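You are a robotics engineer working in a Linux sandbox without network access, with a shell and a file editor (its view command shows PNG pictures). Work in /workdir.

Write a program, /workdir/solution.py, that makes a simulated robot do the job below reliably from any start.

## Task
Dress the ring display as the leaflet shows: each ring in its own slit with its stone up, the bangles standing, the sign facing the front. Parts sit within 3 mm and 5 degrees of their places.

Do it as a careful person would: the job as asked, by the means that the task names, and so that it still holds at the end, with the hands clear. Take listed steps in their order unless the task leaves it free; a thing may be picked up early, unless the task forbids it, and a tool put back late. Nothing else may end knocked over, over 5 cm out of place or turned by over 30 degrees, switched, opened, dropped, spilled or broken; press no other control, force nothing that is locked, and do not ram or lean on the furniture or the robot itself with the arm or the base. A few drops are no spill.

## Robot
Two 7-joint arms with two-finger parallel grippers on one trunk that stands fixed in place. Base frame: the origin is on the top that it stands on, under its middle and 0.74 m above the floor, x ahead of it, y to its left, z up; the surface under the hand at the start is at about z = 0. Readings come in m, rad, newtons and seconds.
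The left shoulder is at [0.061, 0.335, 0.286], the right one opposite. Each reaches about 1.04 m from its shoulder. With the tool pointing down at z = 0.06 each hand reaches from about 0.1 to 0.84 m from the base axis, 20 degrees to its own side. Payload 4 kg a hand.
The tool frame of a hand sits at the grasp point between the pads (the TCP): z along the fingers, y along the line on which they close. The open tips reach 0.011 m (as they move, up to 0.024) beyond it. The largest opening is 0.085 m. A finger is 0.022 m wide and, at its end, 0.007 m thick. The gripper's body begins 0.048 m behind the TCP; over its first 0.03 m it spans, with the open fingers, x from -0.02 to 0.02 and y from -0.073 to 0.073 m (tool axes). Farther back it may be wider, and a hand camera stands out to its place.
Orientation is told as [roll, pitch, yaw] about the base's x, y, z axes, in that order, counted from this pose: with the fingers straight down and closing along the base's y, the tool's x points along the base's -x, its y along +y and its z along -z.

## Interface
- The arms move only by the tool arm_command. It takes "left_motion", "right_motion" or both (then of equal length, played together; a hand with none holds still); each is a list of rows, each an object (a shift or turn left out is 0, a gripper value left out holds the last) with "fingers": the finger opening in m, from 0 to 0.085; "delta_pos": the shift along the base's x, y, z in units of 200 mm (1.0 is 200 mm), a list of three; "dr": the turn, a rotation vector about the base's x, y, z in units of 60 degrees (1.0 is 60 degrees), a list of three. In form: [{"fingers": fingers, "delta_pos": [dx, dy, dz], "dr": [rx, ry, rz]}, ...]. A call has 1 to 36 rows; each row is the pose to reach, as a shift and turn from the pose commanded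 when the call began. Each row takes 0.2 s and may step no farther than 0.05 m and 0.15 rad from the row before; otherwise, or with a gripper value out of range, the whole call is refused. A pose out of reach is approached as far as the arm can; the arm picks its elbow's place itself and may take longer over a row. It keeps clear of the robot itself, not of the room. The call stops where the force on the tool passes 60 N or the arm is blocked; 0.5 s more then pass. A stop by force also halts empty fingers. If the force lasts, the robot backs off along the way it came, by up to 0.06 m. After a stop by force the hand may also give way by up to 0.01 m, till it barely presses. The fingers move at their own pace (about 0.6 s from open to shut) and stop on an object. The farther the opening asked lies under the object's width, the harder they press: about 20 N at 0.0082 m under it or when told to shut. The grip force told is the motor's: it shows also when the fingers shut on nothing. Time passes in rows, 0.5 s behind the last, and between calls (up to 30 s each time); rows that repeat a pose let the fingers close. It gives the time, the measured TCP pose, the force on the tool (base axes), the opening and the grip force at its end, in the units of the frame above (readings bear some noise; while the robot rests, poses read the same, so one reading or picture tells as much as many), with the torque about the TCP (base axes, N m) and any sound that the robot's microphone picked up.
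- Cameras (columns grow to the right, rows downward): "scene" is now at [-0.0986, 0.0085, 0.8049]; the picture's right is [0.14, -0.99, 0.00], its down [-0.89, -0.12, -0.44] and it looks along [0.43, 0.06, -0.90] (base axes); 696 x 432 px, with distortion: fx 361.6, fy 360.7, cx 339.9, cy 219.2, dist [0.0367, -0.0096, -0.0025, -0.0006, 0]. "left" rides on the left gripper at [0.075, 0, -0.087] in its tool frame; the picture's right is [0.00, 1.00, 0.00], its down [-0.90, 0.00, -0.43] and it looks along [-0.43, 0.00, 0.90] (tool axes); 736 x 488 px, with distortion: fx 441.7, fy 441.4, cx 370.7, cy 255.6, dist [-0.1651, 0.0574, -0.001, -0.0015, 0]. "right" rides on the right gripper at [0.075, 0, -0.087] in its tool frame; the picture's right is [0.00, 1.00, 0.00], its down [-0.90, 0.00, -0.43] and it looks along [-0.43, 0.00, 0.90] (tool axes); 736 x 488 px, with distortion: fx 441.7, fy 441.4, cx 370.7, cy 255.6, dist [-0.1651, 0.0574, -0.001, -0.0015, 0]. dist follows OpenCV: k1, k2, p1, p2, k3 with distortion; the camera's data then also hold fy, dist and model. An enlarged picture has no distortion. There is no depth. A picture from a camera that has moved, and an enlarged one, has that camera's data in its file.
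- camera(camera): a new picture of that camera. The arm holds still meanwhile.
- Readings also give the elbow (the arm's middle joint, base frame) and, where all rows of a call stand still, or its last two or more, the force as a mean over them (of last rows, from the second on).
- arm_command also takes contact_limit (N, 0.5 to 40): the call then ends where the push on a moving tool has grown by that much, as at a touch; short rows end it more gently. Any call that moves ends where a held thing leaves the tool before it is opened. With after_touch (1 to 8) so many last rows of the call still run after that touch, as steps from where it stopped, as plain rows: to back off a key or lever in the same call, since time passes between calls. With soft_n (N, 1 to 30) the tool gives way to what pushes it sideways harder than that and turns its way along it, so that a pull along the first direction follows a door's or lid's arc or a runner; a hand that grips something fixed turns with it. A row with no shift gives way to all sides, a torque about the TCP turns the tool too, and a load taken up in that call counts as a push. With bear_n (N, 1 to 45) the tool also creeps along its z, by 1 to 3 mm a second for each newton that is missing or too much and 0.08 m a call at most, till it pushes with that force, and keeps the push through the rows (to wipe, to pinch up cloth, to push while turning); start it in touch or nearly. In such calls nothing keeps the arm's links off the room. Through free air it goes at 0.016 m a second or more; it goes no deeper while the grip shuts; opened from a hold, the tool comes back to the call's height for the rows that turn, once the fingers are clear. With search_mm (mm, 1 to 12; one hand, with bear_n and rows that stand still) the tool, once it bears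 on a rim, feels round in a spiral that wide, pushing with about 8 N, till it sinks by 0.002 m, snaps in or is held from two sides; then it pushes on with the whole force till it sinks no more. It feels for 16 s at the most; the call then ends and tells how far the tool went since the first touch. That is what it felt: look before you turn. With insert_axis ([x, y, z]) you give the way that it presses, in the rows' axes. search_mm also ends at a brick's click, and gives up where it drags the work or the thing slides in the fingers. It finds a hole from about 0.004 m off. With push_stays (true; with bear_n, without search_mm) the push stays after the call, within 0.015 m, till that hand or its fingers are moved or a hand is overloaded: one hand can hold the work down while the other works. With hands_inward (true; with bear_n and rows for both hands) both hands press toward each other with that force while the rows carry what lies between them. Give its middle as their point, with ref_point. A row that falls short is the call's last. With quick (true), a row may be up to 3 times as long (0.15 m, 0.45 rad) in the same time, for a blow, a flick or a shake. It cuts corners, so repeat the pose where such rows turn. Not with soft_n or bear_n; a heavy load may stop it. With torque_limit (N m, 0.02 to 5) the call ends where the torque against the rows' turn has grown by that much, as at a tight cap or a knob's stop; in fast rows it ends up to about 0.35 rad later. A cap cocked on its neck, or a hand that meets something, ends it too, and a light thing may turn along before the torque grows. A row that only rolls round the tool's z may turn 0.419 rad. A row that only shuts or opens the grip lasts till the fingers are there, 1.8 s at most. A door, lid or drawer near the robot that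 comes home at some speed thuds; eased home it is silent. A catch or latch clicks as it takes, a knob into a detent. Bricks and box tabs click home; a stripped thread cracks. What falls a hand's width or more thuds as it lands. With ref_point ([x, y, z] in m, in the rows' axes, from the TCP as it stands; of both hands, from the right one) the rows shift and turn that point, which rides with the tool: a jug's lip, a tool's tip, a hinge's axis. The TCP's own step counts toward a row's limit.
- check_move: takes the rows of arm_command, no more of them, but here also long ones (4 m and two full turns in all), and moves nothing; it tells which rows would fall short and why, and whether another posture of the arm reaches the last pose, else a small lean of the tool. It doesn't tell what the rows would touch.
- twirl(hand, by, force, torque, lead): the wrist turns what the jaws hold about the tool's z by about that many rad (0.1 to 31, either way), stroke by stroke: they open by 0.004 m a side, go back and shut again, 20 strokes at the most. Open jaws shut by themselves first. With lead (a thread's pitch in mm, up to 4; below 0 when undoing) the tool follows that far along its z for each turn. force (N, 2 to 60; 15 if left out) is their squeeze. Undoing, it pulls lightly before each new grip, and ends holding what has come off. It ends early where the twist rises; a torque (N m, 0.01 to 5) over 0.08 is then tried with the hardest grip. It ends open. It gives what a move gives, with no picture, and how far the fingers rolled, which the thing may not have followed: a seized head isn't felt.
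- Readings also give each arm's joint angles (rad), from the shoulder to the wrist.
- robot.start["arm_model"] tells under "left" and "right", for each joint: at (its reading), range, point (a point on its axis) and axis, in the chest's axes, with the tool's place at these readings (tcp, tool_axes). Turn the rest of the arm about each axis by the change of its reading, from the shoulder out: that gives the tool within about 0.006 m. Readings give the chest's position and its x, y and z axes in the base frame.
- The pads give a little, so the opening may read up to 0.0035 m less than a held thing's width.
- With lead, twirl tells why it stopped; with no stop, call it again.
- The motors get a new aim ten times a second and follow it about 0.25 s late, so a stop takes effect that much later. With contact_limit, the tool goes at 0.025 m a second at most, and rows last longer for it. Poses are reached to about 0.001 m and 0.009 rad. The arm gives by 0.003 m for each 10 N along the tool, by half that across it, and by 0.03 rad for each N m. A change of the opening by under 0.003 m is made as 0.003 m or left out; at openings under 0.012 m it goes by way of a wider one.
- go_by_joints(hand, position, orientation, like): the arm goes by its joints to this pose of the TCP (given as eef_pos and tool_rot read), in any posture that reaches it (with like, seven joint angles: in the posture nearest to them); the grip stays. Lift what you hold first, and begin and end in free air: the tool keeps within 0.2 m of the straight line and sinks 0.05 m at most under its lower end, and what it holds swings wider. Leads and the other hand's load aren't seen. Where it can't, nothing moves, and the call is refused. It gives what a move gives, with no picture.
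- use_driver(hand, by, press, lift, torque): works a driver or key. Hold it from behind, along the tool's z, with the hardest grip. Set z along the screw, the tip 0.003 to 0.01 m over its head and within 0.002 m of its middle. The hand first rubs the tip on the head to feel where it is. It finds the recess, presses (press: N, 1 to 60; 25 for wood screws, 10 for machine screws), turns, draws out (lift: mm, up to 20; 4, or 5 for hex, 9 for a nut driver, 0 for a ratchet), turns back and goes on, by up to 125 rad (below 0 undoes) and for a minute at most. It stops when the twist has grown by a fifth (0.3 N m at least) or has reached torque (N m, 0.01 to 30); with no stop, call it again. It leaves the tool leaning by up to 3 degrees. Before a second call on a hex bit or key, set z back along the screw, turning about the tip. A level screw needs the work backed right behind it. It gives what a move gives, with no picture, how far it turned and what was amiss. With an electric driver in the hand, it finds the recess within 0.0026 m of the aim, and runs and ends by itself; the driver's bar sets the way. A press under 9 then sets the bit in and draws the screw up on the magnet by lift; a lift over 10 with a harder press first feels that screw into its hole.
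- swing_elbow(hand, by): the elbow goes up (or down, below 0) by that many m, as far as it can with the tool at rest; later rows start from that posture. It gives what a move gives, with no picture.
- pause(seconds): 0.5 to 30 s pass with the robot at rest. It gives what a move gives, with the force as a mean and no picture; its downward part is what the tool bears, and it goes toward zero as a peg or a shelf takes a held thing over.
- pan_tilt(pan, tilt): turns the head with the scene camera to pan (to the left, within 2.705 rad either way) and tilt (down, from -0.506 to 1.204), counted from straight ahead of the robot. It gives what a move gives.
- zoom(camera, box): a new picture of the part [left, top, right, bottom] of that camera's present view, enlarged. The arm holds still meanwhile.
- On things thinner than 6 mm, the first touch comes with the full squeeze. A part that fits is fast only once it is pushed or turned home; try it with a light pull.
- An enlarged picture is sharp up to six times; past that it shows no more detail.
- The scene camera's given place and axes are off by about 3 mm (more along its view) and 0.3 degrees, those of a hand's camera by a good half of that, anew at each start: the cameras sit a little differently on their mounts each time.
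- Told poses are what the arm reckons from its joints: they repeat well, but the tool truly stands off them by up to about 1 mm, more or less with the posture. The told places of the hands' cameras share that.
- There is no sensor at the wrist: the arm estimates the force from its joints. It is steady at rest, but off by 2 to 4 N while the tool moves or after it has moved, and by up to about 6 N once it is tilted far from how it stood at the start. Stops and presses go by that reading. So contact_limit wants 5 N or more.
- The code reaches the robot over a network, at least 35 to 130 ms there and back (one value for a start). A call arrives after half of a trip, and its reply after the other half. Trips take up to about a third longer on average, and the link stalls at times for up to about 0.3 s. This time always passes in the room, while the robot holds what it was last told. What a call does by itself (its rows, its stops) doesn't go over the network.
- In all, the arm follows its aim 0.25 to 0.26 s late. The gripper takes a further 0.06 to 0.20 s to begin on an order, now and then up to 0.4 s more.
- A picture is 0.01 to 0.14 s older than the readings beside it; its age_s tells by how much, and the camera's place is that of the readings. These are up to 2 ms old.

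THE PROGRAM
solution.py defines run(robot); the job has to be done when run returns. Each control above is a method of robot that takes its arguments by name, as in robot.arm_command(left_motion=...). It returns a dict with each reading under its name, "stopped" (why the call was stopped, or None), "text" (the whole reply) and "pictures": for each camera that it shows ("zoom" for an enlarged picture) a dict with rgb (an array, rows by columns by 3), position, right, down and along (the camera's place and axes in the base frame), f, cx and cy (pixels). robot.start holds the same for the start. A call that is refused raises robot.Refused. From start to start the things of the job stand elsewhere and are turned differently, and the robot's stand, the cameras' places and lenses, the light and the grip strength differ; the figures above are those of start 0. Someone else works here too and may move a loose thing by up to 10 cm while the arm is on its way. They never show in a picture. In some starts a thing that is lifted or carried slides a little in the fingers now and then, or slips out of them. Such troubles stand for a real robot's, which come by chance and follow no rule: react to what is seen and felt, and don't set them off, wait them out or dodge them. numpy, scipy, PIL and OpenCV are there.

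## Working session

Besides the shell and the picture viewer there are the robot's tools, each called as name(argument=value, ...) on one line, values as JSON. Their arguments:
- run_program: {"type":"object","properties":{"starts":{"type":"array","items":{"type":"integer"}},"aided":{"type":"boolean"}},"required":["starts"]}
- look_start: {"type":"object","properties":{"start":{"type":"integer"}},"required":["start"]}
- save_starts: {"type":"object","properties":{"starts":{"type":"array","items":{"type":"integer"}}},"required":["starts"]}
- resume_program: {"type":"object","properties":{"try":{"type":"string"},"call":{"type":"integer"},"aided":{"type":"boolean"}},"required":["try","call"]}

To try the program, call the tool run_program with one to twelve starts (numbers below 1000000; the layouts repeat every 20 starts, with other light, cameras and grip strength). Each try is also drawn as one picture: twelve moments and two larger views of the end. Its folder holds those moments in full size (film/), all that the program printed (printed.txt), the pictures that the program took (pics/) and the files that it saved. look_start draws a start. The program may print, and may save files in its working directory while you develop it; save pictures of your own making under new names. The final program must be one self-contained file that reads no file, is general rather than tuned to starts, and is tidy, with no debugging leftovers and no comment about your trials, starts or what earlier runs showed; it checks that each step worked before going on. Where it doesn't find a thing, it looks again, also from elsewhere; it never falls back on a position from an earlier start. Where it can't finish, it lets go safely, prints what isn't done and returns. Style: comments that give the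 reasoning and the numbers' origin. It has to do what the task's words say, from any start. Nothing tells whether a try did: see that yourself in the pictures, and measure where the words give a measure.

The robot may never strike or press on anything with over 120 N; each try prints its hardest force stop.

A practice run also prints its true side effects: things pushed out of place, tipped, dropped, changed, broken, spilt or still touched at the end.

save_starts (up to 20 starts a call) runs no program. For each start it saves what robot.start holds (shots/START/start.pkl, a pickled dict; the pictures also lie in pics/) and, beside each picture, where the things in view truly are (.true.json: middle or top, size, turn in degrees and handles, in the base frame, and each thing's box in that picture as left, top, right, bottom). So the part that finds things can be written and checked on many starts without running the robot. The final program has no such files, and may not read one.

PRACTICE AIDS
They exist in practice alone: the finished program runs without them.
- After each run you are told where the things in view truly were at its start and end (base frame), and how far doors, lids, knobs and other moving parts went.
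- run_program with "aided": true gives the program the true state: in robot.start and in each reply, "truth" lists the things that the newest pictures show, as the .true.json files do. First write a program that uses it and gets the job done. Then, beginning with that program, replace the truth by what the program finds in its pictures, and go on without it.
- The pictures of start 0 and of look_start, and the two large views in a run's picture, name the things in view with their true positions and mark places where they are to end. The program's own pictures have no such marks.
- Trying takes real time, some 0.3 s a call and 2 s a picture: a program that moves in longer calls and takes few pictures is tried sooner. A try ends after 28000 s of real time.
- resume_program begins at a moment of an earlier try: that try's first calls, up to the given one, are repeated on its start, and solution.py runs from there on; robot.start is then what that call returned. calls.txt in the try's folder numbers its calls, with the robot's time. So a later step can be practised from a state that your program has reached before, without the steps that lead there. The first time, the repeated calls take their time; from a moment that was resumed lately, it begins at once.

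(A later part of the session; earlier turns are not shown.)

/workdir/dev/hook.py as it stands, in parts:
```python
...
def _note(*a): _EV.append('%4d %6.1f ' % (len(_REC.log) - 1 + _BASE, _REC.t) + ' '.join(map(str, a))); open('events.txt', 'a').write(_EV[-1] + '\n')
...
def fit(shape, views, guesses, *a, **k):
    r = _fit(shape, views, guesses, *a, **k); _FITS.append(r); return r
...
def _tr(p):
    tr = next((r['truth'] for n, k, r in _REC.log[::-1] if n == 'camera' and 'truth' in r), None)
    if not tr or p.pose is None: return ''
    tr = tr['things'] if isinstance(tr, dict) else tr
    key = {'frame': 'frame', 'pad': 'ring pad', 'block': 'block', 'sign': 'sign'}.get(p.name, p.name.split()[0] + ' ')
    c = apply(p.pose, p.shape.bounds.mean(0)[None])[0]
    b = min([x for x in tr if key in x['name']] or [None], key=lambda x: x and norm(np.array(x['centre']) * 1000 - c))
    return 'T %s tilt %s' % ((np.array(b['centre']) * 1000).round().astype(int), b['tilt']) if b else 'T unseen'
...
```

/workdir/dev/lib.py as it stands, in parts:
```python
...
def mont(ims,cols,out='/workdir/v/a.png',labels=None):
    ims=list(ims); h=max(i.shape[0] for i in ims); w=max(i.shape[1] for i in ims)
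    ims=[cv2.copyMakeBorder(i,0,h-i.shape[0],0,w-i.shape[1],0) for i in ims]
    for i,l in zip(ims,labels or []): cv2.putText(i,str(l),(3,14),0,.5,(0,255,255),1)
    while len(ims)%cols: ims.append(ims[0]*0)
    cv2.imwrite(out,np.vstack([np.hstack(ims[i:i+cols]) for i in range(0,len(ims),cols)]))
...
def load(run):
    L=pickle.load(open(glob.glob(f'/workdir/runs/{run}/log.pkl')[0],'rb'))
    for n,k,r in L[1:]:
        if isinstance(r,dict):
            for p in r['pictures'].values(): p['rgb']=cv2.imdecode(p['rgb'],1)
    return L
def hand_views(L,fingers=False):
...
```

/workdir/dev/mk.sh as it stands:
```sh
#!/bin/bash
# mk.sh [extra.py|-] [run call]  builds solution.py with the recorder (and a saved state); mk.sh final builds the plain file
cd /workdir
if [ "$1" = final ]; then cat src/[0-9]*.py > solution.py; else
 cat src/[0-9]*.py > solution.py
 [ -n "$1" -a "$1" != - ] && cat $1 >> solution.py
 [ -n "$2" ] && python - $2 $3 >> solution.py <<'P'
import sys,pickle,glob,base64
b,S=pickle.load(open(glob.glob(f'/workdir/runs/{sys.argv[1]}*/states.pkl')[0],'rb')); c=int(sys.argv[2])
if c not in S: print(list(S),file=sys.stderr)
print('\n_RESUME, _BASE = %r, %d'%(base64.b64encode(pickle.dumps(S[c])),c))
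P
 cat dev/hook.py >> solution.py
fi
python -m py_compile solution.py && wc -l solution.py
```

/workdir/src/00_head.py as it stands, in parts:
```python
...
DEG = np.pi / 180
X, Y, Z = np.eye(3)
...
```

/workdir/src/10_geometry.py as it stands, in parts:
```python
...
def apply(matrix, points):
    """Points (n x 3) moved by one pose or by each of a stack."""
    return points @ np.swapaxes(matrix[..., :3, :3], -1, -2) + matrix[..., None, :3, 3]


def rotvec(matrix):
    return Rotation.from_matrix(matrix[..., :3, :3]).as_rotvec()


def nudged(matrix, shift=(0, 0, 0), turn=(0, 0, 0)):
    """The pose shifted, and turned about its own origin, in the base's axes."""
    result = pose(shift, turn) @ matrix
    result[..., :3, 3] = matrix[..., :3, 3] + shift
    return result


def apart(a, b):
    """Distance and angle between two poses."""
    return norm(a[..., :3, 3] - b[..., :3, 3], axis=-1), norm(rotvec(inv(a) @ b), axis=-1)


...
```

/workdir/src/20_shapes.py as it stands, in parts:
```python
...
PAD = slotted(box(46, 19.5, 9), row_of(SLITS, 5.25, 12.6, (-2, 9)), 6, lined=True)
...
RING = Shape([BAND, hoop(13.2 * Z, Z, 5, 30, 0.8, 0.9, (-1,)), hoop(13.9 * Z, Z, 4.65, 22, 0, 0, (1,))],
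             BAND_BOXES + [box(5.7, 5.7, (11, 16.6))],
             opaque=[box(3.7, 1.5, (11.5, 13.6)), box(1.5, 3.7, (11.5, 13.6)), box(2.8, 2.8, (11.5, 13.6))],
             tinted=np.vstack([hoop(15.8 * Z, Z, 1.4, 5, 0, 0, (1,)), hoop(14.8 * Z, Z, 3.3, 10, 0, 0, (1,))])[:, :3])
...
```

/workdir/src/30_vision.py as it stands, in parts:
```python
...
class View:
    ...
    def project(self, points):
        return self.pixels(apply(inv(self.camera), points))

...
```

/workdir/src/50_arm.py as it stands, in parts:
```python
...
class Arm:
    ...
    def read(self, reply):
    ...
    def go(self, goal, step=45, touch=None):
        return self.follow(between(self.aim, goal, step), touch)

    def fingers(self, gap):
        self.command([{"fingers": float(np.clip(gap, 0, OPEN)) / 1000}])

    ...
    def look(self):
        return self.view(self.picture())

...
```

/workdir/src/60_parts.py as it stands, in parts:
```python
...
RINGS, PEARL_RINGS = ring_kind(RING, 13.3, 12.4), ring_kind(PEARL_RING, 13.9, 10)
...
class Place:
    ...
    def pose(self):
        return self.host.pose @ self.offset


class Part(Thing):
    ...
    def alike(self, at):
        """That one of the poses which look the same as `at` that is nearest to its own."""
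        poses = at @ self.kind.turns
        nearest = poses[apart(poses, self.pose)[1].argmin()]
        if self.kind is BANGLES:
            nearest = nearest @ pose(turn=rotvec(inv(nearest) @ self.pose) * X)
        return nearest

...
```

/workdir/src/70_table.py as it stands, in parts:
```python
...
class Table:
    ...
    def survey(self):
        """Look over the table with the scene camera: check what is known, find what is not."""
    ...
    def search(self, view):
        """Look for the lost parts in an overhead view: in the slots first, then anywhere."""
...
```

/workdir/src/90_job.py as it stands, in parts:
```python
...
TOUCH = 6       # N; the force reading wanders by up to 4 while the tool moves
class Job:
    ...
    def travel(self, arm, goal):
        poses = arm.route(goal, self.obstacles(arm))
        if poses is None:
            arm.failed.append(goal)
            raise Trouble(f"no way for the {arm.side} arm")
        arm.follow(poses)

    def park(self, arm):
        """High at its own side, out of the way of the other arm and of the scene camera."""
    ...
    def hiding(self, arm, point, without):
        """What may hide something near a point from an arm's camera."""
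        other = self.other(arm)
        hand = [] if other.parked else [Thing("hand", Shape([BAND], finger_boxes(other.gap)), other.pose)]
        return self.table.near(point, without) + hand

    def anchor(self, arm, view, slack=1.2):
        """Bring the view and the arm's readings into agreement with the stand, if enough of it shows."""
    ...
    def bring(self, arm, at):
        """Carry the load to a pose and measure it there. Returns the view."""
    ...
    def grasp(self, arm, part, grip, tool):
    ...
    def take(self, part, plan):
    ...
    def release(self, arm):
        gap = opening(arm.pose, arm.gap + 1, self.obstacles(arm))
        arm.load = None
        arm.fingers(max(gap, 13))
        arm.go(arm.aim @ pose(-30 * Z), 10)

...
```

```bash
cd /workdir/dev && cat > t28.py <<'E'
from lib import *
L=load('017_start0'); V=hand_views(L)
print([(v.i,v.side,round(v.gap),v.tool[:3,3].round()) for v in V])
ims=[]
for v in V[-14:]:
    u=v.project(np.array([[224.,84,36]]))[0]; x,y=u.astype(int); h=70
    ims.append(cv2.resize(v.rgb[max(y-h,0):y+h,x-h:x+h,::-1],None,fx=2.4,fy=2.4,interpolation=cv2.INTER_CUBIC))
mont(ims[-12:],4,labels=[v.i for v in V[-12:]])
E
python t28.py
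```

```text
[(21, 'left', 85, array([263.,   0.,  99.])), (26, 'left', 25, array([ 247., -184.,   99.])), (29, 'left', 25, array([ 246., -184.,   71.])), (37, 'left', 12, array([222.,  78., 108.])), (40, 'left', 12, array([222.,  83.,  97.])), (47, 'left', 26, array([221.,  85., 107.])), (55, 'left', 12, array([224.,  79., 109.])), (58, 'left', 12, array([224.,  83.,  99.])), (65, 'left', 26, array([221.,  85., 106.])), (73, 'left', 12, array([223.,  78., 108.])), (76, 'left', 12, array([223.,  83.,  99.])), (83, 'left', 26, array([221.,  84., 109.])), (91, 'left', 12, array([222.,  78., 108.])), (94, 'left', 12, array([223.,  83.,  98.])), (101, 'left', 26, array([221.,  85., 107.])), (109, 'left', 12, array([223.,  80., 108.])), (112, 'left', 12, array([223.,  84.,  98.])), (119, 'left', 25, array([222.,  84., 108.]))]
```

View /workdir/v/a.png

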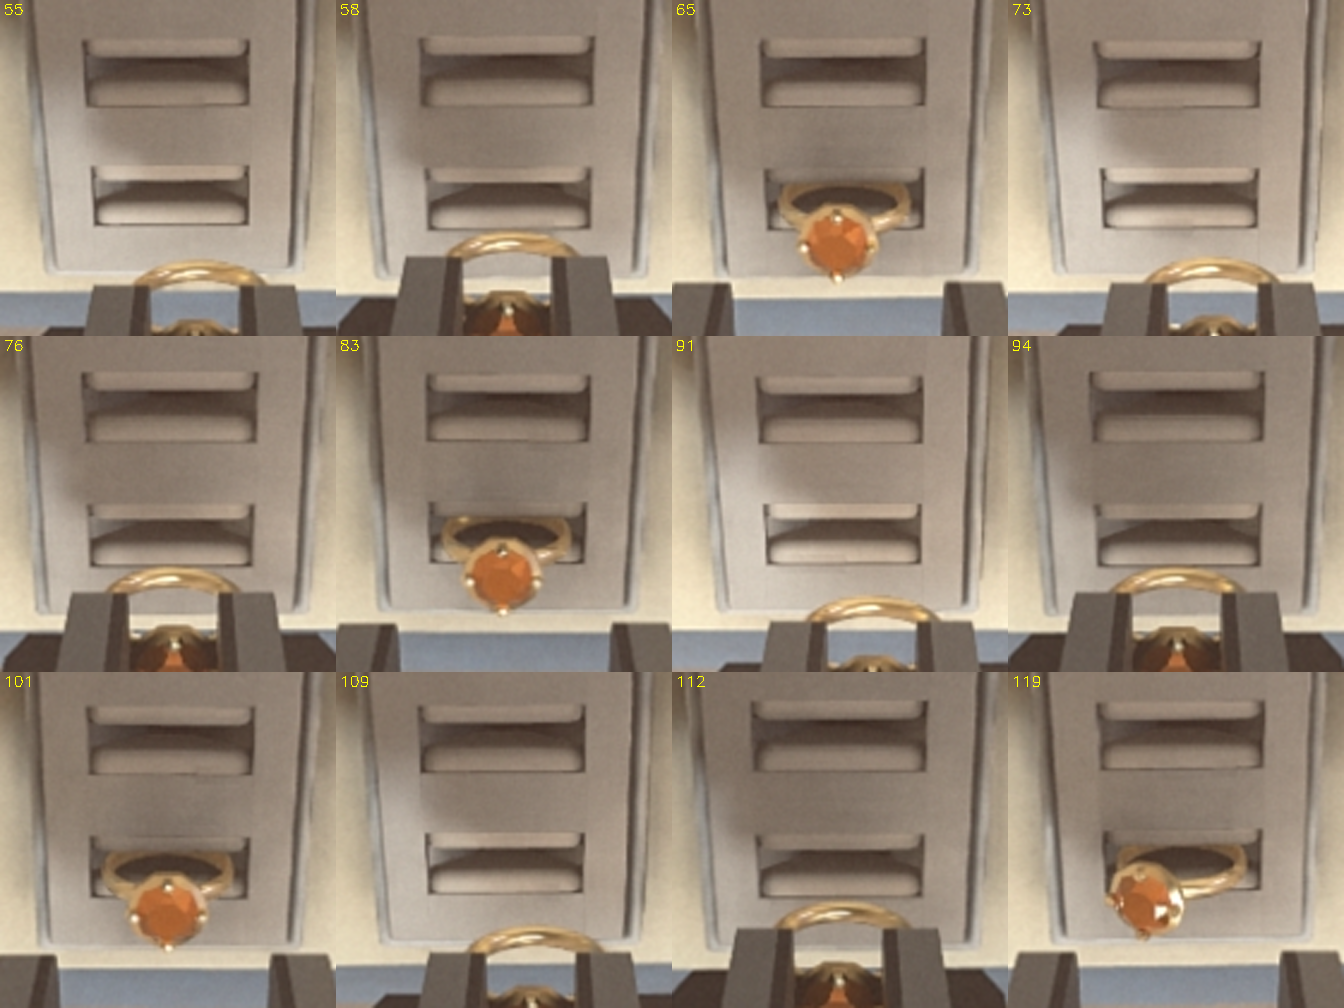

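```bash
cd /workdir && cat > dev/x1.py <<'E'

_RESUME, _BASE = 'none', 121
def experiment(robot):
    J = Job(robot); [J.park(a) for a in J.arms]; T = J.table; T.survey()
    for p in T.parts[:4]: p.pose = p.place.pose
    ring = T.parts[4]; pad = ring.place.host; ring.place = T.parts[5].place
    J.take(ring, J.planner.plan(ring)); arm = [a for a in J.arms if a.load][0]
    plan = J.planner.plan(ring); turn = inv(ring.place.pose) @ plan.goal
    grip = [g for g in RINGS.grips if g.cost == 0]
    def above(h, dy=0, roll=0): return nudged(ring.place.pose @ turn, (0, dy, h), roll * DEG * X)
    def seepad(v):
        pad.pose = fit(PAD, [v], nudged(pad.place.pose, (pad.pose - pad.place.pose)[:3, 3] * (1, 1, 0)), (.8, .8, .1), np.array([.1, .1, 1]) * DEG, J.hiding(arm, pad.pose[:3, 3], pad), 20).pose
    def measure():
        v = arm.look(); J.anchor(arm, v); seepad(v)
        oth = J.hiding(arm, ring.pose[:3, 3], ring)
        f = fit(RING, [v], ring.alike(ring.place.pose), (.4, .4, .3), np.array([8, 3, 2]) * DEG, oth, 60, pad.pose[:3, :3]); ring.pose = f.pose
        d = f.pose @ inv(ring.alike(ring.place.pose)); head = apply(f.pose, 14 * Z[None])[0] - apply(ring.place.pose, 14 * Z[None])[0]
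        return 'rot %s head %s pad %s %s' % (rotvec(d) / DEG, head, pad.pose[:2, 3], _tr(ring))
    for k, (h, dy) in enumerate([(h, dy) for dy in (0, .7, -.7, 0, 1.4, -1.4) for h in (-3, .3, 1.5, 3, 5)]):
        v = J.bring(arm, above(21)); seepad(v); p0 = pad.pose[:2, 3]
        arm.go(above(13, dy) @ inv(arm.hold), 5)
        t = arm.go(above(h, dy) @ inv(arm.hold), 1.5, TOUCH); arm.read(robot.pause(seconds=.5))
        at = (ring.pose - ring.place.pose)[:3, 3]; F = arm.force; r = rotvec(ring.pose @ inv(above(0))) / DEG
        J.release(arm); m = measure()
        _note('EXP', h, dy, 'T' if t else '-', at, r, p0, m)
        if k % 7 == 0: robot.pause(seconds=20); _note('EXP later', measure())
        g = min(grip, key=lambda g: apart(ring.pose @ g.tool, arm.pose)[1])
        ring.pose = ring.alike(ring.place.pose)
        tool = ring.pose @ g.tool; arm.fingers(30); arm.go(tool @ pose(-12 * Z), 10); J.grasp(arm, ring, g, tool); arm.go(nudged(arm.aim, 25 * Z), 4)
E
dev/mk.sh dev/x1.py
```

```text
1746 solution.py
```

resume_program(try="runs/014_start0", call=121, aided=true)

```text
start 0: the program ran to its end; ended at 936 s after 621 calls; force stops 0; side effects: rd ring orange is still touched; picture: runs/019_start0/film.png
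truly, at the start (base frame, m): empty ring frame middle [0.266, 0.194, 0.019], turned -92.0 degrees; slotted ring pad middle [0.413, 0.147, 0.017], turned -36.0 degrees; empty ring frame middle [0.19, 0.286, 0.019], turned -49.0 degrees; slotted ring pad middle [0.378, 0.318, 0.018], turned -4.0 degrees; white pearl cocktail ring middle [0.219, -0.25, 0.03], turned -90.0 degrees; pink cocktail ring middle [0.191, -0.185, 0.029], turned -90.0 degrees; red cocktail ring middle [0.275, -0.25, 0.029], turned -90.0 degrees; orange cocktail ring middle [0.247, -0.185, 0.029], turned -90.0 degrees; blue cocktail ring middle [0.191, -0.25, 0.029], turned -90.0 degrees; green cocktail ring middle [0.275, -0.185, 0.029], turned -90.0 degrees; purple cocktail ring middle [0.247, -0.25, 0.029], turned -90.0 degrees; black cocktail ring middle [0.219, -0.185, 0.029], turned -90.0 degrees; slotted bangle block middle [0.39, -0.321, 0.022], turned -134.0 degrees; round gold display bangle middle [0.369, -0.205, 0.045], turned -90.0 degrees; round silver display bangle middle [0.331, -0.205, 0.045], turned -90.0 degrees; new season sign middle [0.385, 0.04, 0.047], turned -90.0 degrees
truly, at the end (base frame, m): empty ring frame middle [0.254, 0.016, 0.03], turned -90.0 degrees; slotted ring pad middle [0.255, 0.082, 0.033], turned -90.0 degrees; empty ring frame middle [0.255, 0.083, 0.03], turned -90.0 degrees; slotted ring pad middle [0.254, 0.016, 0.033], turned -90.0 degrees; white pearl cocktail ring middle [0.219, -0.25, 0.03], turned -90.0 degrees; pink cocktail ring middle [0.191, -0.185, 0.029], turned -90.0 degrees; red cocktail ring middle [0.275, -0.25, 0.029], turned -90.0 degrees; orange cocktail ring middle [0.245, 0.082, 0.071], turned -90.0 degrees; blue cocktail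 ring middle [0.191, -0.25, 0.029], turned -90.0 degrees; green cocktail ring middle [0.275, -0.185, 0.029], turned -90.0 degrees; purple cocktail ring middle [0.247, -0.25, 0.029], turned -90.0 degrees; black cocktail ring middle [0.219, -0.185, 0.029], turned -90.0 degrees; slotted bangle block middle [0.39, -0.321, 0.022], turned -134.0 degrees; round gold display bangle middle [0.369, -0.205, 0.045], turned -90.0 degrees; round silver display bangle middle [0.331, -0.205, 0.045], turned -90.0 degrees; new season sign middle [0.386, 0.04, 0.047], turned -90.0 degrees
```

```bash
cd /workdir; grep EXP runs/019_start0/events.txt | cut -c17-220 | tr -s ' '
```

```text
-3 0 T [0.3 0.5 0.3] [ 0.1 -0.1 0. ] [258.4 84.9] rot [-5. -0.5 0.3] head [-0.2 1.2 0. ] pad [258.5 84.7] T [243 84 46] tilt 4
later rot [-5.2 -0.4 0.5] head [-0.2 1.3 -0. ] pad [258.5 84.7] T [243 84 46] tilt 4
0.3 0 - [0.5 0.1 0.4] [-0.2 -0.2 0.2] [258.4 84.8] rot [-4.9 -0.2 1.3] head [-0.1 1.1 -0. ] pad [258.5 84.7] T [244 84 46] tilt 4
1.5 0 - [0.4 0.2 1.3] [0.1 0.1 0.1] [258.6 84.5] rot [-4.5 -0.3 1.3] head [-0.3 1.1 0. ] pad [258.9 84.5] T [244 84 46] tilt 4
3 0 - [-0. -0.1 3.2] [0. 0. 0.1] [259. 84.6] rot [-3.8 -0.8 0.3] head [-0.5 0.9 0.1] pad [259.1 84.6] T [244 84 46] tilt 3
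5 0 - [ 0.3 -0.2 4.9] [ 0.4 0.1 -0.3] [258.7 84.5] rot [-3.6 -0.3 0.4] head [-0.3 0.9 0.1] pad [258.7 84.6] T [243 84 46] tilt 3
-3 0.7 T [0.6 0.4 0.5] [-0.1 -0.1 -0.4] [258.3 84.7] rot [-4.8 -0.6 1. ] head [-0.1 1.1 -0. ] pad [258.5 84.6] T [244 84 46] tilt 4
0.3 0.7 - [0.5 1. 0.6] [ 0.2 -0.3 0.1] [258.4 84.6] rot [ 3.7 -0.4 -0. ] head [-0.4 -1. 0.1] pad [258.4 84.9] T [243 84 46] tilt 4
1.5 0.7 - [0.2 0.6 1.8] [ 0.3 -0. -0.2] [258.2 84.8] rot [ 3.2 -0.3 0.4] head [-0.1 -0.9 -0. ] pad [258. 84.8] T [243 84 46] tilt 3
later rot [ 3.2 -0.3 0.1] head [-0.1 -0.9 -0. ] pad [258.1 84.8] T [243 84 46] tilt 3
3 0.7 - [0.6 0.6 3.1] [ 0.1 -0.2 0.4] [258.7 84.9] rot [ 2.1 -0.8 1.6] head [-0.2 -0.7 -0. ] pad [258.8 84.9] T [244 84 46] tilt 2
5 0.7 - [0.4 0.9 5.2] [0. 0.1 0.1] [258.7 84.9] rot [ 1. -0.6 0.5] head [-0.3 -0.5 0.1] pad [259.2 84.8] T [244 84 46] tilt 2
-3 -0.7 T [ 0.4 -0.4 0.6] [ 0. -0.1 0.1] [258.9 84.9] rot [-3.8 -0.9 0.6] head [-0.4 1. 0. ] pad [259.1 84.7] T [244 84 46] tilt 3
0.3 -0.7 - [ 0.1 -0.9 1. ] [ 0.1 -0.3 -0. ] [259.3 84.8] rot [-10. -0.5 0.9] head [-0.4 2.4 -0.1] pad [259.6 84.4] T [244 84 46] tilt 10
1.5 -0.7 - [ 0.1 -0.5 2.1] [-0. -0. 0.1] [259. 84.4] rot [-6.6 -0.7 0.5] head [-0.3 1.5 -0. ] pad [259.2 84.5] T [244 84 46] tilt 6
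3 -0.7 - [ 0.3 -0.7 3. ] [ 0.2 -0.2 0. ] [259.2 84.4] rot [-5.9 -0.5 0.7] head [-0.2 1.4 0. ] pad [259.6 84.4] T [244 84 46] tilt 5
5 -0.7 - [ 0.2 -1.1 5.2] [ 0.1 0.1 -0.2] [260.1 84.7] rot [-2.4 -0.9 0.8] head [-0.1 0.7 -0. ] pad [260. 84.7] T [245 84 46] tilt 2
later rot [-2.4 -1. 0.7] head [-0.1 0.7 -0.1] pad [259.9 84.7] T [245 84 46] tilt 2
-3 0 T [ 0.2 -0.1 0.8] [ 0.1 -0.1 0.1] [260. 84.7] rot [-4.5 -0.7 1. ] head [-0.4 1.1 0. ] pad [259.9 84.5] T [245 84 46] tilt 5
0.3 0 - [0.4 0. 0.6] [ 0.1 0.2 -0.1] [259.6 84.5] rot [-3.7 -0.2 0.3] head [-0.1 0.9 0. ] pad [259.5 84.4] T [244 84 46] tilt 4
1.5 0 - [0.1 0.4 1.3] [0.2 0. 0.1] [259.6 84.3] rot [-2.5 -0.6 1.1] head [-0.2 0.7 0. ] pad [259.6 84.3] T [244 84 46] tilt 2
3 0 - [ 0. -0. 3.2] [ 0.2 -0.1 -0.1] [259.4 84.3] rot [ 0.2 -0.6 0.7] head [-0.2 -0.3 0. ] pad [259.6 84.4] T [244 83 46] tilt 0
5 0 - [-0.1 0.1 5.2] [ 0.2 0.1 -0.1] [259.4 84.3] rot [-4.9 -0.5 0.9] head [-0.3 1.2 0. ] pad [259.3 84.3] T [244 84 46] tilt 4
-3 1.4 T [0.2 1. 0.3] [-0. -0.3 0.1] [259.7 84.2] rot [-6.1 -0.6 1.4] head [-0.2 1.4 -0. ] pad [259.9 84.1] T [245 83 46] tilt 6
0.3 1.4 - [0.1 1.2 0.4] [ 0.1 -0. -0. ] [259.9 84.1] rot [ 2.7 -0.6 0.4] head [-0.2 -0.8 0. ] pad [259.9 84.3] T [245 83 46] tilt 3
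later rot [ 2.8 -0.5 0.3] head [-0.2 -0.8 0. ] pad [259.9 84.3] T [245 83 46] tilt 3
1.5 1.4 - [-0. 1.5 1.7] [-0. -0.3 -0. ] [259.9 84.4] rot [ 9.2 -1. 0.2] head [-0.4 -2.3 -0.2] pad [260. 84.4] T [245 83 46] tilt 9
3 1.4 - [-0. 1.4 3.4] [ 0. 0. -0.] [259.9 84.5] rot [-1.9 -1. 0.3] head [-0.4 0.6 0. ] pad [259.9 84.5] T [245 84 46] tilt 1
5 1.4 - [0.6 1.2 5. ] [-0.1 -0.2 0.3] [259.6 84.5] rot [ 2.5 -0.8 0.4] head [-0.2 -0.7 -0. ] pad [260. 84.5] T [245 83 46] tilt 3
-3 -1.4 T [ 0.4 -1.5 1.2] [-0.2 0. 0.1] [259.9 84.6] rot [-21.9 -0.4 1.3] head [-0.1 5.4 -1. ] pad [260.1 84.3] T [245 85 46] tilt 21
0.3 -1.4 - [ 0.4 -1.5 1.2] [-0. -0.2 0.1] [259.7 84. ] rot [-19.2 -0.1 1.3] head [-0. 4.7 -0.7] pad [259.8 83.7] T [245 84 46] tilt 18
1.5 -1.4 - [-0.4 -1.5 1.5] [-0.2 0.1 -0.2] [259.9 83.6] rot [-16.5 0.4 -0.8] head [ 0. 4. -0.5] pad [260. 83.3] T [245 83 46] tilt 16
3 -1.4 - [ 0.1 -0.9 2.8] [ 0.1 -0.1 -0. ] [259.4 83.3] rot [-21.4 -0.6 0.9] head [-0.2 5.3 -0.9] pad [259.6 83.3] T [244 84 46] tilt 20
later rot [-20.7 -0.5 0.2] head [-0.2 5.2 -0.9] pad [259.7 83.2] T [244 84 46] tilt 20
5 -1.4 - [ 0.6 -1.1 4.4] [ 0.2 -0.2 -0.2] [259.5 83.2] rot [-5. -0.7 0.5] head [-0.3 1.2 0. ] pad [259.9 83.2] T [245 82 46] tilt 4
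```

```bash
cd /workdir && python - <<'E'
s=open('dev/x1.py').read()
s=s.replace("for k, (h, dy) in enumerate([(h, dy) for dy in (0, .7, -.7, 0, 1.4, -1.4) for h in (-3, .3, 1.5, 3, 5)]):",
"""todo = [(-3, .4, r, 0) for r in (2, 4, 6, -3, 3, 5, 9)] + [(h, .45, 0, 0) for h in (2.5, 3.5, 4.5, 6.5, 2.5, 3.5, 4.5, 6.5)] + [(-3, 0, 0, 1), (-3, 0, 0, 0), (-3, 0, 0, 0), (.5, 0, 0, 0), (3, 0, 0, 0), (3, 0, 0, 0), (-3, 0, 0, 2), (-3, 0, 0, 0), (.5, 0, 0, 0), (3, 0, 0, 0), (3, 0, 0, 0)]
    for k, (h, dy, ro, flip) in enumerate(todo):
        if flip == 1: turn = turn @ pose(turn=np.pi * Z)
        if flip == 2:
            arm.go(above(13) @ inv(arm.hold), 5); arm.go(above(2) @ inv(arm.hold), 1.5, TOUCH); J.release(arm); ring.pose = ring.alike(ring.place.pose)
            g = max(grip, key=lambda g: apart(ring.pose @ g.tool, arm.pose)[1]); arm.fingers(30); J.travel(arm, ring.pose @ g.tool @ pose(-20 * Z)); J.grasp(arm, ring, g, ring.pose @ g.tool); arm.go(nudged(arm.aim, 25 * Z), 4)""")
s=s.replace("above(13, dy)","above(13, dy, ro)").replace("arm.go(above(h, dy)","arm.go(above(h, dy, ro)").replace("_note('EXP', h, dy,","_note('EXP', h, dy, ro, flip,").replace("        if k % 7 == 0: robot.pause(seconds=20); _note('EXP later', measure())\n","")
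open('dev/x1.py','w').write(s)
E
dev/mk.sh dev/x1.py
```

```text
1750 solution.py
```

resume_program(try="runs/014_start0", call=121, aided=true)

```text
start 0: the program crashed; ended at 378 s after 189 calls; force stops 0; side effects: none; picture: runs/020_start0/film.png
truly, at the start (base frame, m): empty ring frame middle [0.266, 0.194, 0.019], turned -92.0 degrees; slotted ring pad middle [0.413, 0.147, 0.017], turned -36.0 degrees; empty ring frame middle [0.19, 0.286, 0.019], turned -49.0 degrees; slotted ring pad middle [0.378, 0.318, 0.018], turned -4.0 degrees; white pearl cocktail ring middle [0.219, -0.25, 0.03], turned -90.0 degrees; pink cocktail ring middle [0.191, -0.185, 0.029], turned -90.0 degrees; red cocktail ring middle [0.275, -0.25, 0.029], turned -90.0 degrees; orange cocktail ring middle [0.247, -0.185, 0.029], turned -90.0 degrees; blue cocktail ring middle [0.191, -0.25, 0.029], turned -90.0 degrees; green cocktail ring middle [0.275, -0.185, 0.029], turned -90.0 degrees; purple cocktail ring middle [0.247, -0.25, 0.029], turned -90.0 degrees; black cocktail ring middle [0.219, -0.185, 0.029], turned -90.0 degrees; slotted bangle block middle [0.39, -0.321, 0.022], turned -134.0 degrees; round gold display bangle middle [0.369, -0.205, 0.045], turned -90.0 degrees; round silver display bangle middle [0.331, -0.205, 0.045], turned -90.0 degrees; new season sign middle [0.385, 0.04, 0.047], turned -90.0 degrees
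truly, at the end (base frame, m): empty ring frame middle [0.254, 0.017, 0.03], turned -90.0 degrees; slotted ring pad middle [0.255, 0.085, 0.033], turned -90.0 degrees; empty ring frame middle [0.254, 0.084, 0.03], turned -90.0 degrees; slotted ring pad middle [0.254, 0.016, 0.033], turned -90.0 degrees; white pearl cocktail ring middle [0.219, -0.25, 0.03], turned -90.0 degrees; pink cocktail ring middle [0.191, -0.185, 0.029], turned -90.0 degrees; red cocktail ring middle [0.275, -0.25, 0.029], turned -90.0 degrees; orange cocktail ring middle [0.244, 0.082, 0.044], turned -90.0 degrees; blue cocktail ring middle [0.191, -0.25, 0.029], turned -90.0 degrees; green cocktail ring middle [0.275, -0.185, 0.029], turned -90.0 degrees; purple cocktail ring middle [0.247, -0.25, 0.029], turned -90.0 degrees; black cocktail ring middle [0.219, -0.185, 0.029], turned -90.0 degrees; slotted bangle block middle [0.39, -0.321, 0.022], turned -134.0 degrees; round gold display bangle middle [0.369, -0.205, 0.045], turned -90.0 degrees; round silver display bangle middle [0.331, -0.205, 0.045], turned -90.0 degrees; new season sign middle [0.386, 0.04, 0.047], turned -90.0 degrees
Traceback (most recent call last):
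  File "solution.py", line 1746, in run
    try: _run(_REC)
         ~~~~^^^^^^
  File "solution.py", line 1658, in experiment
    tool = ring.pose @ g.tool; arm.fingers(30); arm.go(tool @ pose(-12 * Z), 10); J.grasp(arm, ring, g, tool); arm.go(nudged(arm.aim, 25 * Z), 4)
                                                                                  ~~~~~~~^^^^^^^^^^^^^^^^^^^^
  File "solution.py", line 1684, in g
    try: r = f(self, *a, **k)
             ~^^^^^^^^^^^^^^^
  File "solution.py", line 1532, in grasp
    raise Trouble(f"the fingers did not shut on the {part.name} as they should")
<run_path>.Trouble: the fingers did not shut on the orange ring as they should
```

```bash
cd /workdir; grep -e EXP -e TROUBLE runs/020_start0/events.txt | cut -c17-220 | tr -s ' '
```

```text
-3 0.4 2 0 T [0.7 0. 0.7] [1.9 0.1 0. ] [258.4 85. ] rot [ 4.5 -0.5 1.2] head [-0.2 -1.1 -0. ] pad [259.3 85.1] T [244 84 46] tilt 5
-3 0.4 4 0 T [0.1 0.3 0.5] [ 4.1 -0. -0.1] [259.2 85.1] rot [4.8 0.1 1.5] head [-0.2 -1.1 0. ] pad [259.3 85.2] T [244 84 46] tilt 5
-3 0.4 6 0 T [ 0.2 -0.2 0.4] [ 5.8 -0.2 -0.1] [259.2 85.2] rot [ 6.8 -0.5 1.2] head [-0.3 -1.6 -0. ] pad [259.9 85.2] T [245 84 46] tilt 7
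-3 0.4 -3 0 T [ 0.4 -0.1 0.7] [-2.9 -0.1 -0.1] [259.9 85.1] rot [ 0.2 -0.5 0.6] head [-0.3 -0.3 0.1] pad [259.9 85.1] T [245 84 46] tilt 0
-3 0.4 3 0 T [-0.2 -0.2 0.5] [ 3. 0. -0.] [259.6 85.1] rot [ 4.3 -0.2 1.1] head [-0.2 -1.1 0. ] pad [259.1 85.1] T [244 84 46] tilt 5
-3 0.4 5 0 T [-0.2 0.5 0.8] [ 5.2 -0. -0.1] [259. 85.] rot [7.3 0.1 1.3] head [-0.2 -1.7 -0. ] pad [258.6 85.3] T [244 84 46] tilt 8
-3 0.4 9 0 T [0.2 0.1 0.6] [9.1 0. 0.3] [258.2 85.3] rot [13.6 0. 1.8] head [-0.3 -3.3 -0.3] pad [258.3 85.2] T [243 84 46] tilt 14
2.5 0.45 0 0 - [0.5 0.3 2.8] [0. 0.2 0.2] [258. 85.2] rot [ 2.8 -2. 0.1] head [-0.4 -0.6 -0. ] pad [259. 85.2] T [244 81 44] tilt 71
BLE the fingers did not shut on the orange ring as they should
```

```bash
cd /workdir/dev && cat > t28.py <<'E'
from lib import *
L=load('020_start0'); V=hand_views(L)
ims=[]
for v in V[-8:]:
    u=v.project(np.array([[244.,84,41]]))[0]; x,y=u.astype(int); h=85
    ims.append(cv2.resize(v.rgb[max(y-h,0):y+h,x-h:x+h,::-1],None,fx=2,fy=2,interpolation=cv2.INTER_CUBIC))
mont(ims,4,labels=[v.i for v in V[-8:]])
for n,k,r in L[-12:]: print(n,str(k)[:100],r.get('left_finger_gap'),r.get('left_eef_pos'),r.get('left_wrist_force'),r.get('stopped'),r['text'][-100:] if 'sound' in r['text'] else '')
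E
python t28.py
```

```text
arm_command {'left_motion': [{'delta_pos': [-4.9099336178528576e-05, -2.0846596222057202e-05, -0.007412022298275 0.0124 [0.2441, 0.0846, 0.0783] [0.7, 0.3, -1.5] None 
pause {'seconds': 0.5} 0.0124 [0.2441, 0.0846, 0.0785] [0.5, 0.3, -1.5] None 
arm_command {'left_motion': [{'fingers': 0.0254}]} 0.026 [0.2441, 0.0845, 0.0773] [1.3, -0.2, -1.8] None 
arm_command {'left_motion': [{'delta_pos': [-0.00044801396133621553, 0.00015535154958527643, 0.03749700187196957 0.026 [0.2432, 0.0849, 0.1078] [-0.9, 0.8, -1.2] None 
pause {'seconds': 0.5} 0.026 [0.2431, 0.0849, 0.1075] [-0.9, 0.8, -1.1] None 
camera {'camera': 'left'} None None None None 
arm_command {'left_motion': [{'fingers': 0.03}]} 0.0296 [0.2431, 0.0849, 0.1075] [-0.9, 0.8, -1.1] None 
arm_command {'left_motion': [{'delta_pos': [0.002384727961881481, -0.0021126356002257297, -0.04829946171054715], 0.0296 [0.2434, 0.0849, 0.088] [-0.1, -0.5, 0.7] None 
arm_command {'left_motion': [{'delta_pos': [0.00013380968088611667, -0.0001748223521645542, -0.00983895815214737 0.0296 [0.2439, 0.0839, 0.0767] [0.9, 1.4, -0.8] None 
arm_command {'left_motion': [{'fingers': 0.0}]} 0.0 [0.245, 0.0792, 0.0813] [0.1, -4.5, 9.3] None 
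arm_command {'left_motion': [{'fingers': 0.0296}]} 0.03 [0.2451, 0.0788, 0.0823] [0.5, 0.7, -0.8] None 
arm_command {'left_motion': [{'delta_pos': [7.515549283695577e-05, -2.185104878549282e-07, 0.04166659888586132], 0.03 [0.2439, 0.0844, 0.1024] [0.5, -1.0, -2.2] None 
```

View /workdir/v/a.png

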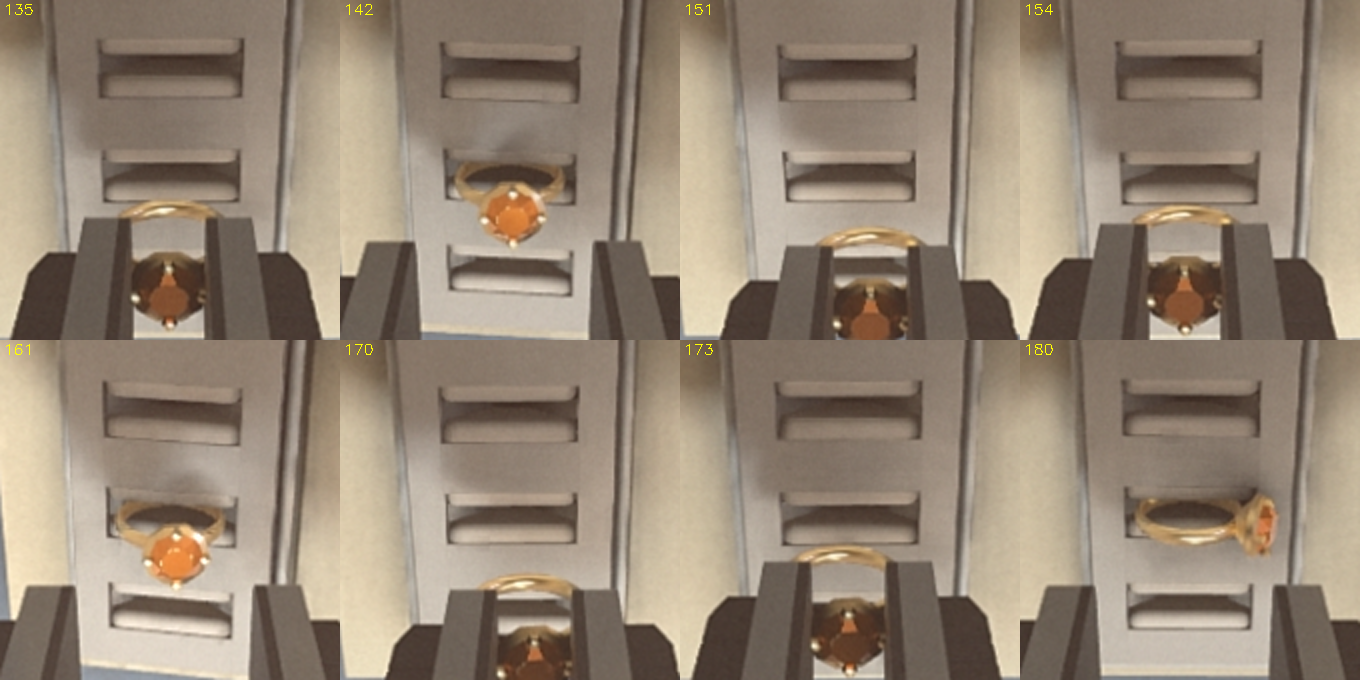

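```bash
cd /workdir/dev && cat > t29.py <<'E'
from lib import *
import re
for run in ('019_start0','020_start0'):
    L=pickle.load(open(f'/workdir/runs/{run}/log.pkl','rb'))
    ex=[l for l in open(f'/workdir/runs/{run}/events.txt') if 'EXP' in l and 'later' not in l]; j=0
    for i,(n,k,r) in enumerate(L):
        if n=='pause' and i+1<len(L) and L[i+1][0]=='arm_command' and 'fingers' in L[i+1][1].get('left_motion',[{}])[0] and r['left_finger_gap']<.014:
            a,b,c=L[i-1][2],r,L[i+1][2]; P=lambda x:np.array(x['left_eef_pos'])*1e3; R=lambda x:np.array(x['left_tool_rot'])/DEG
            m=re.search(r'EXP (.*?\]).*rot \[ *(\S+).*tilt (\d+)',ex[j]); j+=1
            print(' '.join(m[1].split()).ljust(34),m[2].rjust(5),m[3].rjust(2),'pause',P(b)-P(a),'open',P(c)-P(b),((R(c)-R(b)+180)%360-180).round(1),'F',b['left_wrist_force'],c['left_wrist_force'])
E
python t29.py | tr -s ' '
```

```text
-3 0 T [0.3 0.5 0.3] -5. 4 pause [ 0. -0.1 0. ] open [0. 0.1 0. ] [0. 0. 0.] F [0.6, 0.8, 0.3] [0.7, 0.7, -0.8]
0.3 0 - [0.5 0.1 0.4] -4.9 4 pause [ 0. 0.1 -0.1] open [-0.1 0.1 -0.1] [0. 0. 0.] F [0.4, 0.7, 0.6] [0.3, 0.6, -1.0]
1.5 0 - [0.4 0.2 1.3] -4.5 4 pause [0. 0.1 0.1] open [0. 0.1 0. ] [0. 0. 0.] F [1.1, -1.1, -1.4] [1.1, -1.1, -1.4]
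3 0 - [-0. -0.1 3.2] -3.8 3 pause [ 0.1 -0.1 0.1] open [0. 0. 0.] [0. 0. 0.] F [0.1, 1.0, -1.0] [0.1, 0.9, -0.9]
5 0 - [ 0.3 -0.2 4.9] -3.6 3 pause [ 0.1 -0.1 0.2] open [0. 0. 0.] [0. 0. 0.] F [-0.8, 1.0, -0.1] [-0.9, 0.9, 0.0]
-3 0.7 T [0.6 0.4 0.5] -4.8 4 pause [-0.1 0.1 0. ] open [ 0. 0. -0.1] [0. 0. 0.5] F [0.5, -1.0, -0.9] [0.2, 0.4, -3.0]
0.3 0.7 - [0.5 1. 0.6] 3.7 4 pause [0. 0.1 0. ] open [ 0. 0. -0.1] [ 0. -0.5 0. ] F [1.0, -0.6, -0.5] [0.7, 0.2, -0.4]
1.5 0.7 - [0.2 0.6 1.8] 3.2 3 pause [0.1 0. 0. ] open [0. 0. 0.] [0. 0. 0.] F [0.8, -0.7, -0.9] [0.8, -0.6, -0.9]
3 0.7 - [0.6 0.6 3.1] 2.1 2 pause [0.2 0. 0.3] open [-0.1 -0.1 -0.1] [0. 0. 0.] F [1.7, 0.9, -0.6] [1.7, 0.9, -0.5]
5 0.7 - [0.4 0.9 5.2] 1. 2 pause [0.1 0. 0.1] open [0. 0. 0.] [0. 0. 0.] F [1.2, -0.9, 0.5] [1.2, -0.9, 0.4]
-3 -0.7 T [ 0.4 -0.4 0.6] -3.8 3 pause [ 0.1 -0.1 0.1] open [ 0. 0. -0.1] [0. 0. 0.] F [1.3, -1.6, 1.3] [1.4, -1.8, 0.4]
0.3 -0.7 - [ 0.1 -0.9 1. ] -10. 10 pause [-0.1 0. 0. ] open [ 0. 0. -1.2] [ 0. -0.6 0. ] F [1.0, 1.8, -0.2] [1.2, 0.2, -2.5]
1.5 -0.7 - [ 0.1 -0.5 2.1] -6.6 6 pause [ 0.2 -0.1 0.1] open [0. 0. 0.] [0. 0. 0.] F [0.2, 0.8, -1.8] [0.3, 0.8, -1.7]
3 -0.7 - [ 0.3 -0.7 3. ] -5.9 5 pause [ 0. -0.2 0.2] open [0. 0. 0.] [0. 0. 0.] F [-0.5, -0.8, -1.5] [-0.5, -0.9, -1.4]
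5 -0.7 - [ 0.2 -1.1 5.2] -2.4 2 pause [ 0.2 -0.3 0.3] open [-0.1 0.1 -0.1] [0. 0. 0.] F [-0.5, 0.0, -2.1] [-0.5, 0.0, -2.1]
-3 0 T [ 0.2 -0.1 0.8] -4.5 5 pause [0. 0. 0.] open [ 0. 0. -0.1] [0. 0. 0.] F [-0.1, 1.2, 0.0] [0.0, 1.0, -0.8]
0.3 0 - [0.4 0. 0.6] -3.7 4 pause [0. 0. 0.] open [-0.1 0. -0.9] [0. 0. 0.] F [1.0, 0.6, 1.0] [0.5, 0.1, -1.3]
1.5 0 - [0.1 0.4 1.3] -2.5 2 pause [ 0. -0.1 0. ] open [0. 0. 0.] [0. 0. 0.] F [2.2, -0.9, -1.4] [2.1, -0.9, -1.3]
3 0 - [ 0. -0. 3.2] 0.2 0 pause [ 0.2 -0.1 0.3] open [ 0. 0. -0.1] [0. 0. 0.] F [1.0, 0.3, -1.0] [1.1, 0.3, -0.9]
5 0 - [-0.1 0.1 5.2] -4.9 4 pause [ 0.1 -0.1 0.2] open [0. 0.1 0. ] [0.5 0. 0. ] F [0.0, -0.3, -3.0] [-0.9, -0.7, -3.3]
-3 1.4 T [0.2 1. 0.3] -6.1 6 pause [-0.1 0. 0. ] open [ 0. 0. -0.1] [0. 0. 0.] F [0.2, -0.3, 0.9] [0.2, -0.5, 0.1]
0.3 1.4 - [0.1 1.2 0.4] 2.7 3 pause [ 0. 0. -0.1] open [0. 0.1 0. ] [0. 0. 0.] F [1.2, 0.5, -0.2] [1.4, 0.7, -1.5]
1.5 1.4 - [-0. 1.5 1.7] 9.2 9 pause [ 0. -0.1 -0.1] open [0.1 0. 0. ] [-0.1 0. 0.5] F [1.1, -0.6, -2.9] [0.8, -1.1, -2.4]
3 1.4 - [-0. 1.4 3.4] -1.9 1 pause [ 0.1 -0.2 0.2] open [ 0. 0. -0.1] [0. 0. 0.] F [1.3, -0.9, -1.5] [1.2, -0.9, -1.5]
5 1.4 - [0.6 1.2 5. ] 2.5 3 pause [ 0.2 -0.1 0.3] open [ 0. 0. -0.1] [0. 0. 0.] F [1.9, 0.4, -0.2] [1.8, 0.4, -0.1]
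-3 -1.4 T [ 0.4 -1.5 1.2] -21.9 21 pause [ 0. 0. -0.1] open [0. 0. 0.] [0. 0. 0.] F [1.1, 0.2, 0.7] [1.2, 0.0, -0.2]
0.3 -1.4 - [ 0.4 -1.5 1.2] -19.2 18 pause [ 0. 0. -0.1] open [-0.1 0.1 -1.2] [-0.1 0. -0.1] F [0.6, 0.8, 0.8] [2.8, 1.4, -1.3]
1.5 -1.4 - [-0.4 -1.5 1.5] -16.5 16 pause [ 0. -0.2 -0.1] open [ 0.3 -0.1 0.1] [-0.3 -0.1 0. ] F [1.3, 0.8, -0.6] [1.4, -0.4, -1.8]
3 -1.4 - [ 0.1 -0.9 2.8] -21.4 20 pause [ 0.1 -0.4 0.3] open [0. 0. 0.] [0. 0. 0.] F [0.1, 0.1, -1.4] [0.2, 0.2, -1.4]
5 -1.4 - [ 0.6 -1.1 4.4] -5. 4 pause [-0.1 0. 0.1] open [0.1 0. 0. ] [0. 0. 0.] F [0.2, 0.1, -0.8] [0.3, 0.1, -0.8]
-3 0.4 2 0 T [0.7 0. 0.7] 4.5 5 pause [0. 0. 0.] open [-0.4 0.1 -0.2] [-0.3 0.1 0. ] F [1.9, -1.0, 0.7] [1.9, -2.7, -0.6]
-3 0.4 4 0 T [0.1 0.3 0.5] 4.8 5 pause [0. 0. 0.] open [ 0. 0. -0.1] [0. 0. 0.] F [0.0, -0.2, 0.2] [-0.1, 0.0, -0.7]
-3 0.4 6 0 T [ 0.2 -0.2 0.4] 6.8 7 pause [ 0. -0.1 0. ] open [ 0. 0. -0.1] [0. 0. 0.5] F [2.1, 0.4, 0.8] [1.3, -0.4, -0.6]
-3 0.4 -3 0 T [ 0.4 -0.1 0.7] 0.2 0 pause [0.1 0. 0. ] open [ 0. 0. -0.1] [0. 0. 0.] F [2.1, -1.0, 0.7] [2.1, -1.1, -0.4]
-3 0.4 3 0 T [-0.2 -0.2 0.5] 4.3 5 pause [0.1 0. 0. ] open [0. 1. 0.2] [0. 0. 0.] F [0.6, -1.3, -1.0] [1.2, -0.1, -1.0]
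-3 0.4 5 0 T [-0.2 0.5 0.8] 7.3 8 pause [0. 0.4 0.3] open [0. 0. 0.] [0. 0. 0.] F [-0.1, -1.6, -0.4] [0.4, -0.2, -1.5]
-3 0.4 9 0 T [0.2 0.1 0.6] 13.6 14 pause [ 0.1 0. -0.1] open [ 0. 0. -0.1] [ 0.1 0. -0.5] F [0.1, -3.2, -0.3] [-0.1, -3.6, -1.1]
2.5 0.45 0 0 - [0.5 0.3 2.8] 2.8 71 pause [0. 0. 0.2] open [ 0. -0.1 -1.2] [0. 0. 0.] F [0.5, 0.3, -1.5] [1.3, -0.2, -1.8]
```

```bash
cd /workdir && sed -n 10,34p runs/019_start0/events.txt | cut -c1-150 | tr -s ' '; grep calib runs/019_start0/events.txt runs/020_start0/events.txt
```

```text
 164 205.1 anchor left True q0.75 c0.13 s0.05 bias [ 4.6 1.1 -0.1]
 164 205.1 load d (0.8 -0.1 0.2|-0.3 -0.3 0.3) q0.41 c0.59 s0.06 / q0.41 c0.55 s0.06 off (0.0 0.0 20.7|-0.4 -0.1 0.2)T [243 83 66] tilt 2
 166 210.0 touch F [0.6 0.9 0.5] off (0.3 0.6 0.3|0.1 -0.1 0.0)
 167 211.1 release off (0.3 0.5 0.3|0.1 -0.1 0.0) F [0.6 0.8 0.3]
 171 214.6 anchor left True q0.71 c0.15 s0.06 bias [ 4.7 0.8 -0.1]
 171 214.6 EXP -3 0 T [0.3 0.5 0.3] [ 0.1 -0.1 0. ] [258.4 84.9] rot [-5. -0.5 0.3] head [-0.2 1.2 0. ] pad [258.5 84.7] T [243 84 46] tilt 
 174 237.0 anchor left True q0.72 c0.14 s0.05 bias [ 4.8 0.9 -0.1]
 174 237.0 EXP later rot [-5.2 -0.4 0.5] head [-0.2 1.3 -0. ] pad [258.5 84.7] T [243 84 46] tilt 4
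 178 242.8 grasp gap 12.4 err (0.0 -0.1 0.2|0.0 -0.2 -0.1)
 186 249.3 anchor left True q0.77 c0.12 s0.06 bias [ 4.6 1. -0.2]
 186 249.3 load d (0.3 -0.1 0.5|-0.2 0.2 -0.7) q0.36 c0.58 s0.03 / q0.39 c0.53 s0.05 off (0.1 0.5 21.2|-0.2 0.2 -0.5)T [244 84 67] tilt 2
 189 254.6 release off (0.5 0.1 0.4|-0.2 -0.2 0.2) F [0.4 0.7 0.6]
 193 258.1 anchor left True q0.76 c0.14 s0.06 bias [ 4.6 1.2 -0.1]
 193 258.1 EXP 0.3 0 - [0.5 0.1 0.4] [-0.2 -0.2 0.2] [258.4 84.8] rot [-4.9 -0.2 1.3] head [-0.1 1.1 -0. ] pad [258.5 84.7] T [244 84 46] tilt
 197 263.6 grasp gap 12.4 err (0.3 -0.1 0.1|0.0 -0.2 0.1)
 205 270.1 anchor left True q0.74 c0.13 s0.05 bias [ 4.7 1.2 -0. ]
 205 270.1 load d (0.2 0.1 0.6|0.1 0.2 -0.7) q0.36 c0.58 s0.03 / q0.38 c0.54 s0.04 off (0.5 -0.4 21.7|0.1 0.2 -0.8)T [244 83 67] tilt 1
 208 275.1 release off (0.4 0.2 1.3|0.1 0.1 0.1) F [ 1.1 -1.1 -1.4]
 212 278.6 anchor left True q0.76 c0.14 s0.06 bias [4.6 1.1 0. ]
 212 278.6 EXP 1.5 0 - [0.4 0.2 1.3] [0.1 0.1 0.1] [258.6 84.5] rot [-4.5 -0.3 1.3] head [-0.3 1.1 0. ] pad [258.9 84.5] T [244 84 46] tilt 4
 216 284.2 grasp gap 12.4 err (0.3 -0.3 0.3|-0.1 0.1 -0.1)
 224 290.6 anchor left True q0.73 c0.14 s0.06 bias [4.7 1. 0. ]
 224 290.6 load d (-0.1 0.0 0.6|0.1 -0.2 -0.5) q0.27 c0.57 s-0.02 / q0.29 c0.53 s-0.00 off (-0.3 -0.4 21.5|0.0 -0.2 -0.4)T [244 83 67] tilt 2
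 227 295.5 release off (-0.0 -0.1 3.2|0.0 0.0 0.1) F [ 0.1 1. -1. ]
 231 299.0 anchor left True q0.77 c0.15 s0.06 bias [ 4.7 1.2 -0. ]
runs/019_start0/events.txt: 145  184.6   calibrate left q0.79 c1.00 s0.49 [ 75.5   1.5 -86.9]
runs/020_start0/events.txt: 145  185.1   calibrate left q0.82 c1.00 s0.51 [ 75.6   1.4 -87. ]
```

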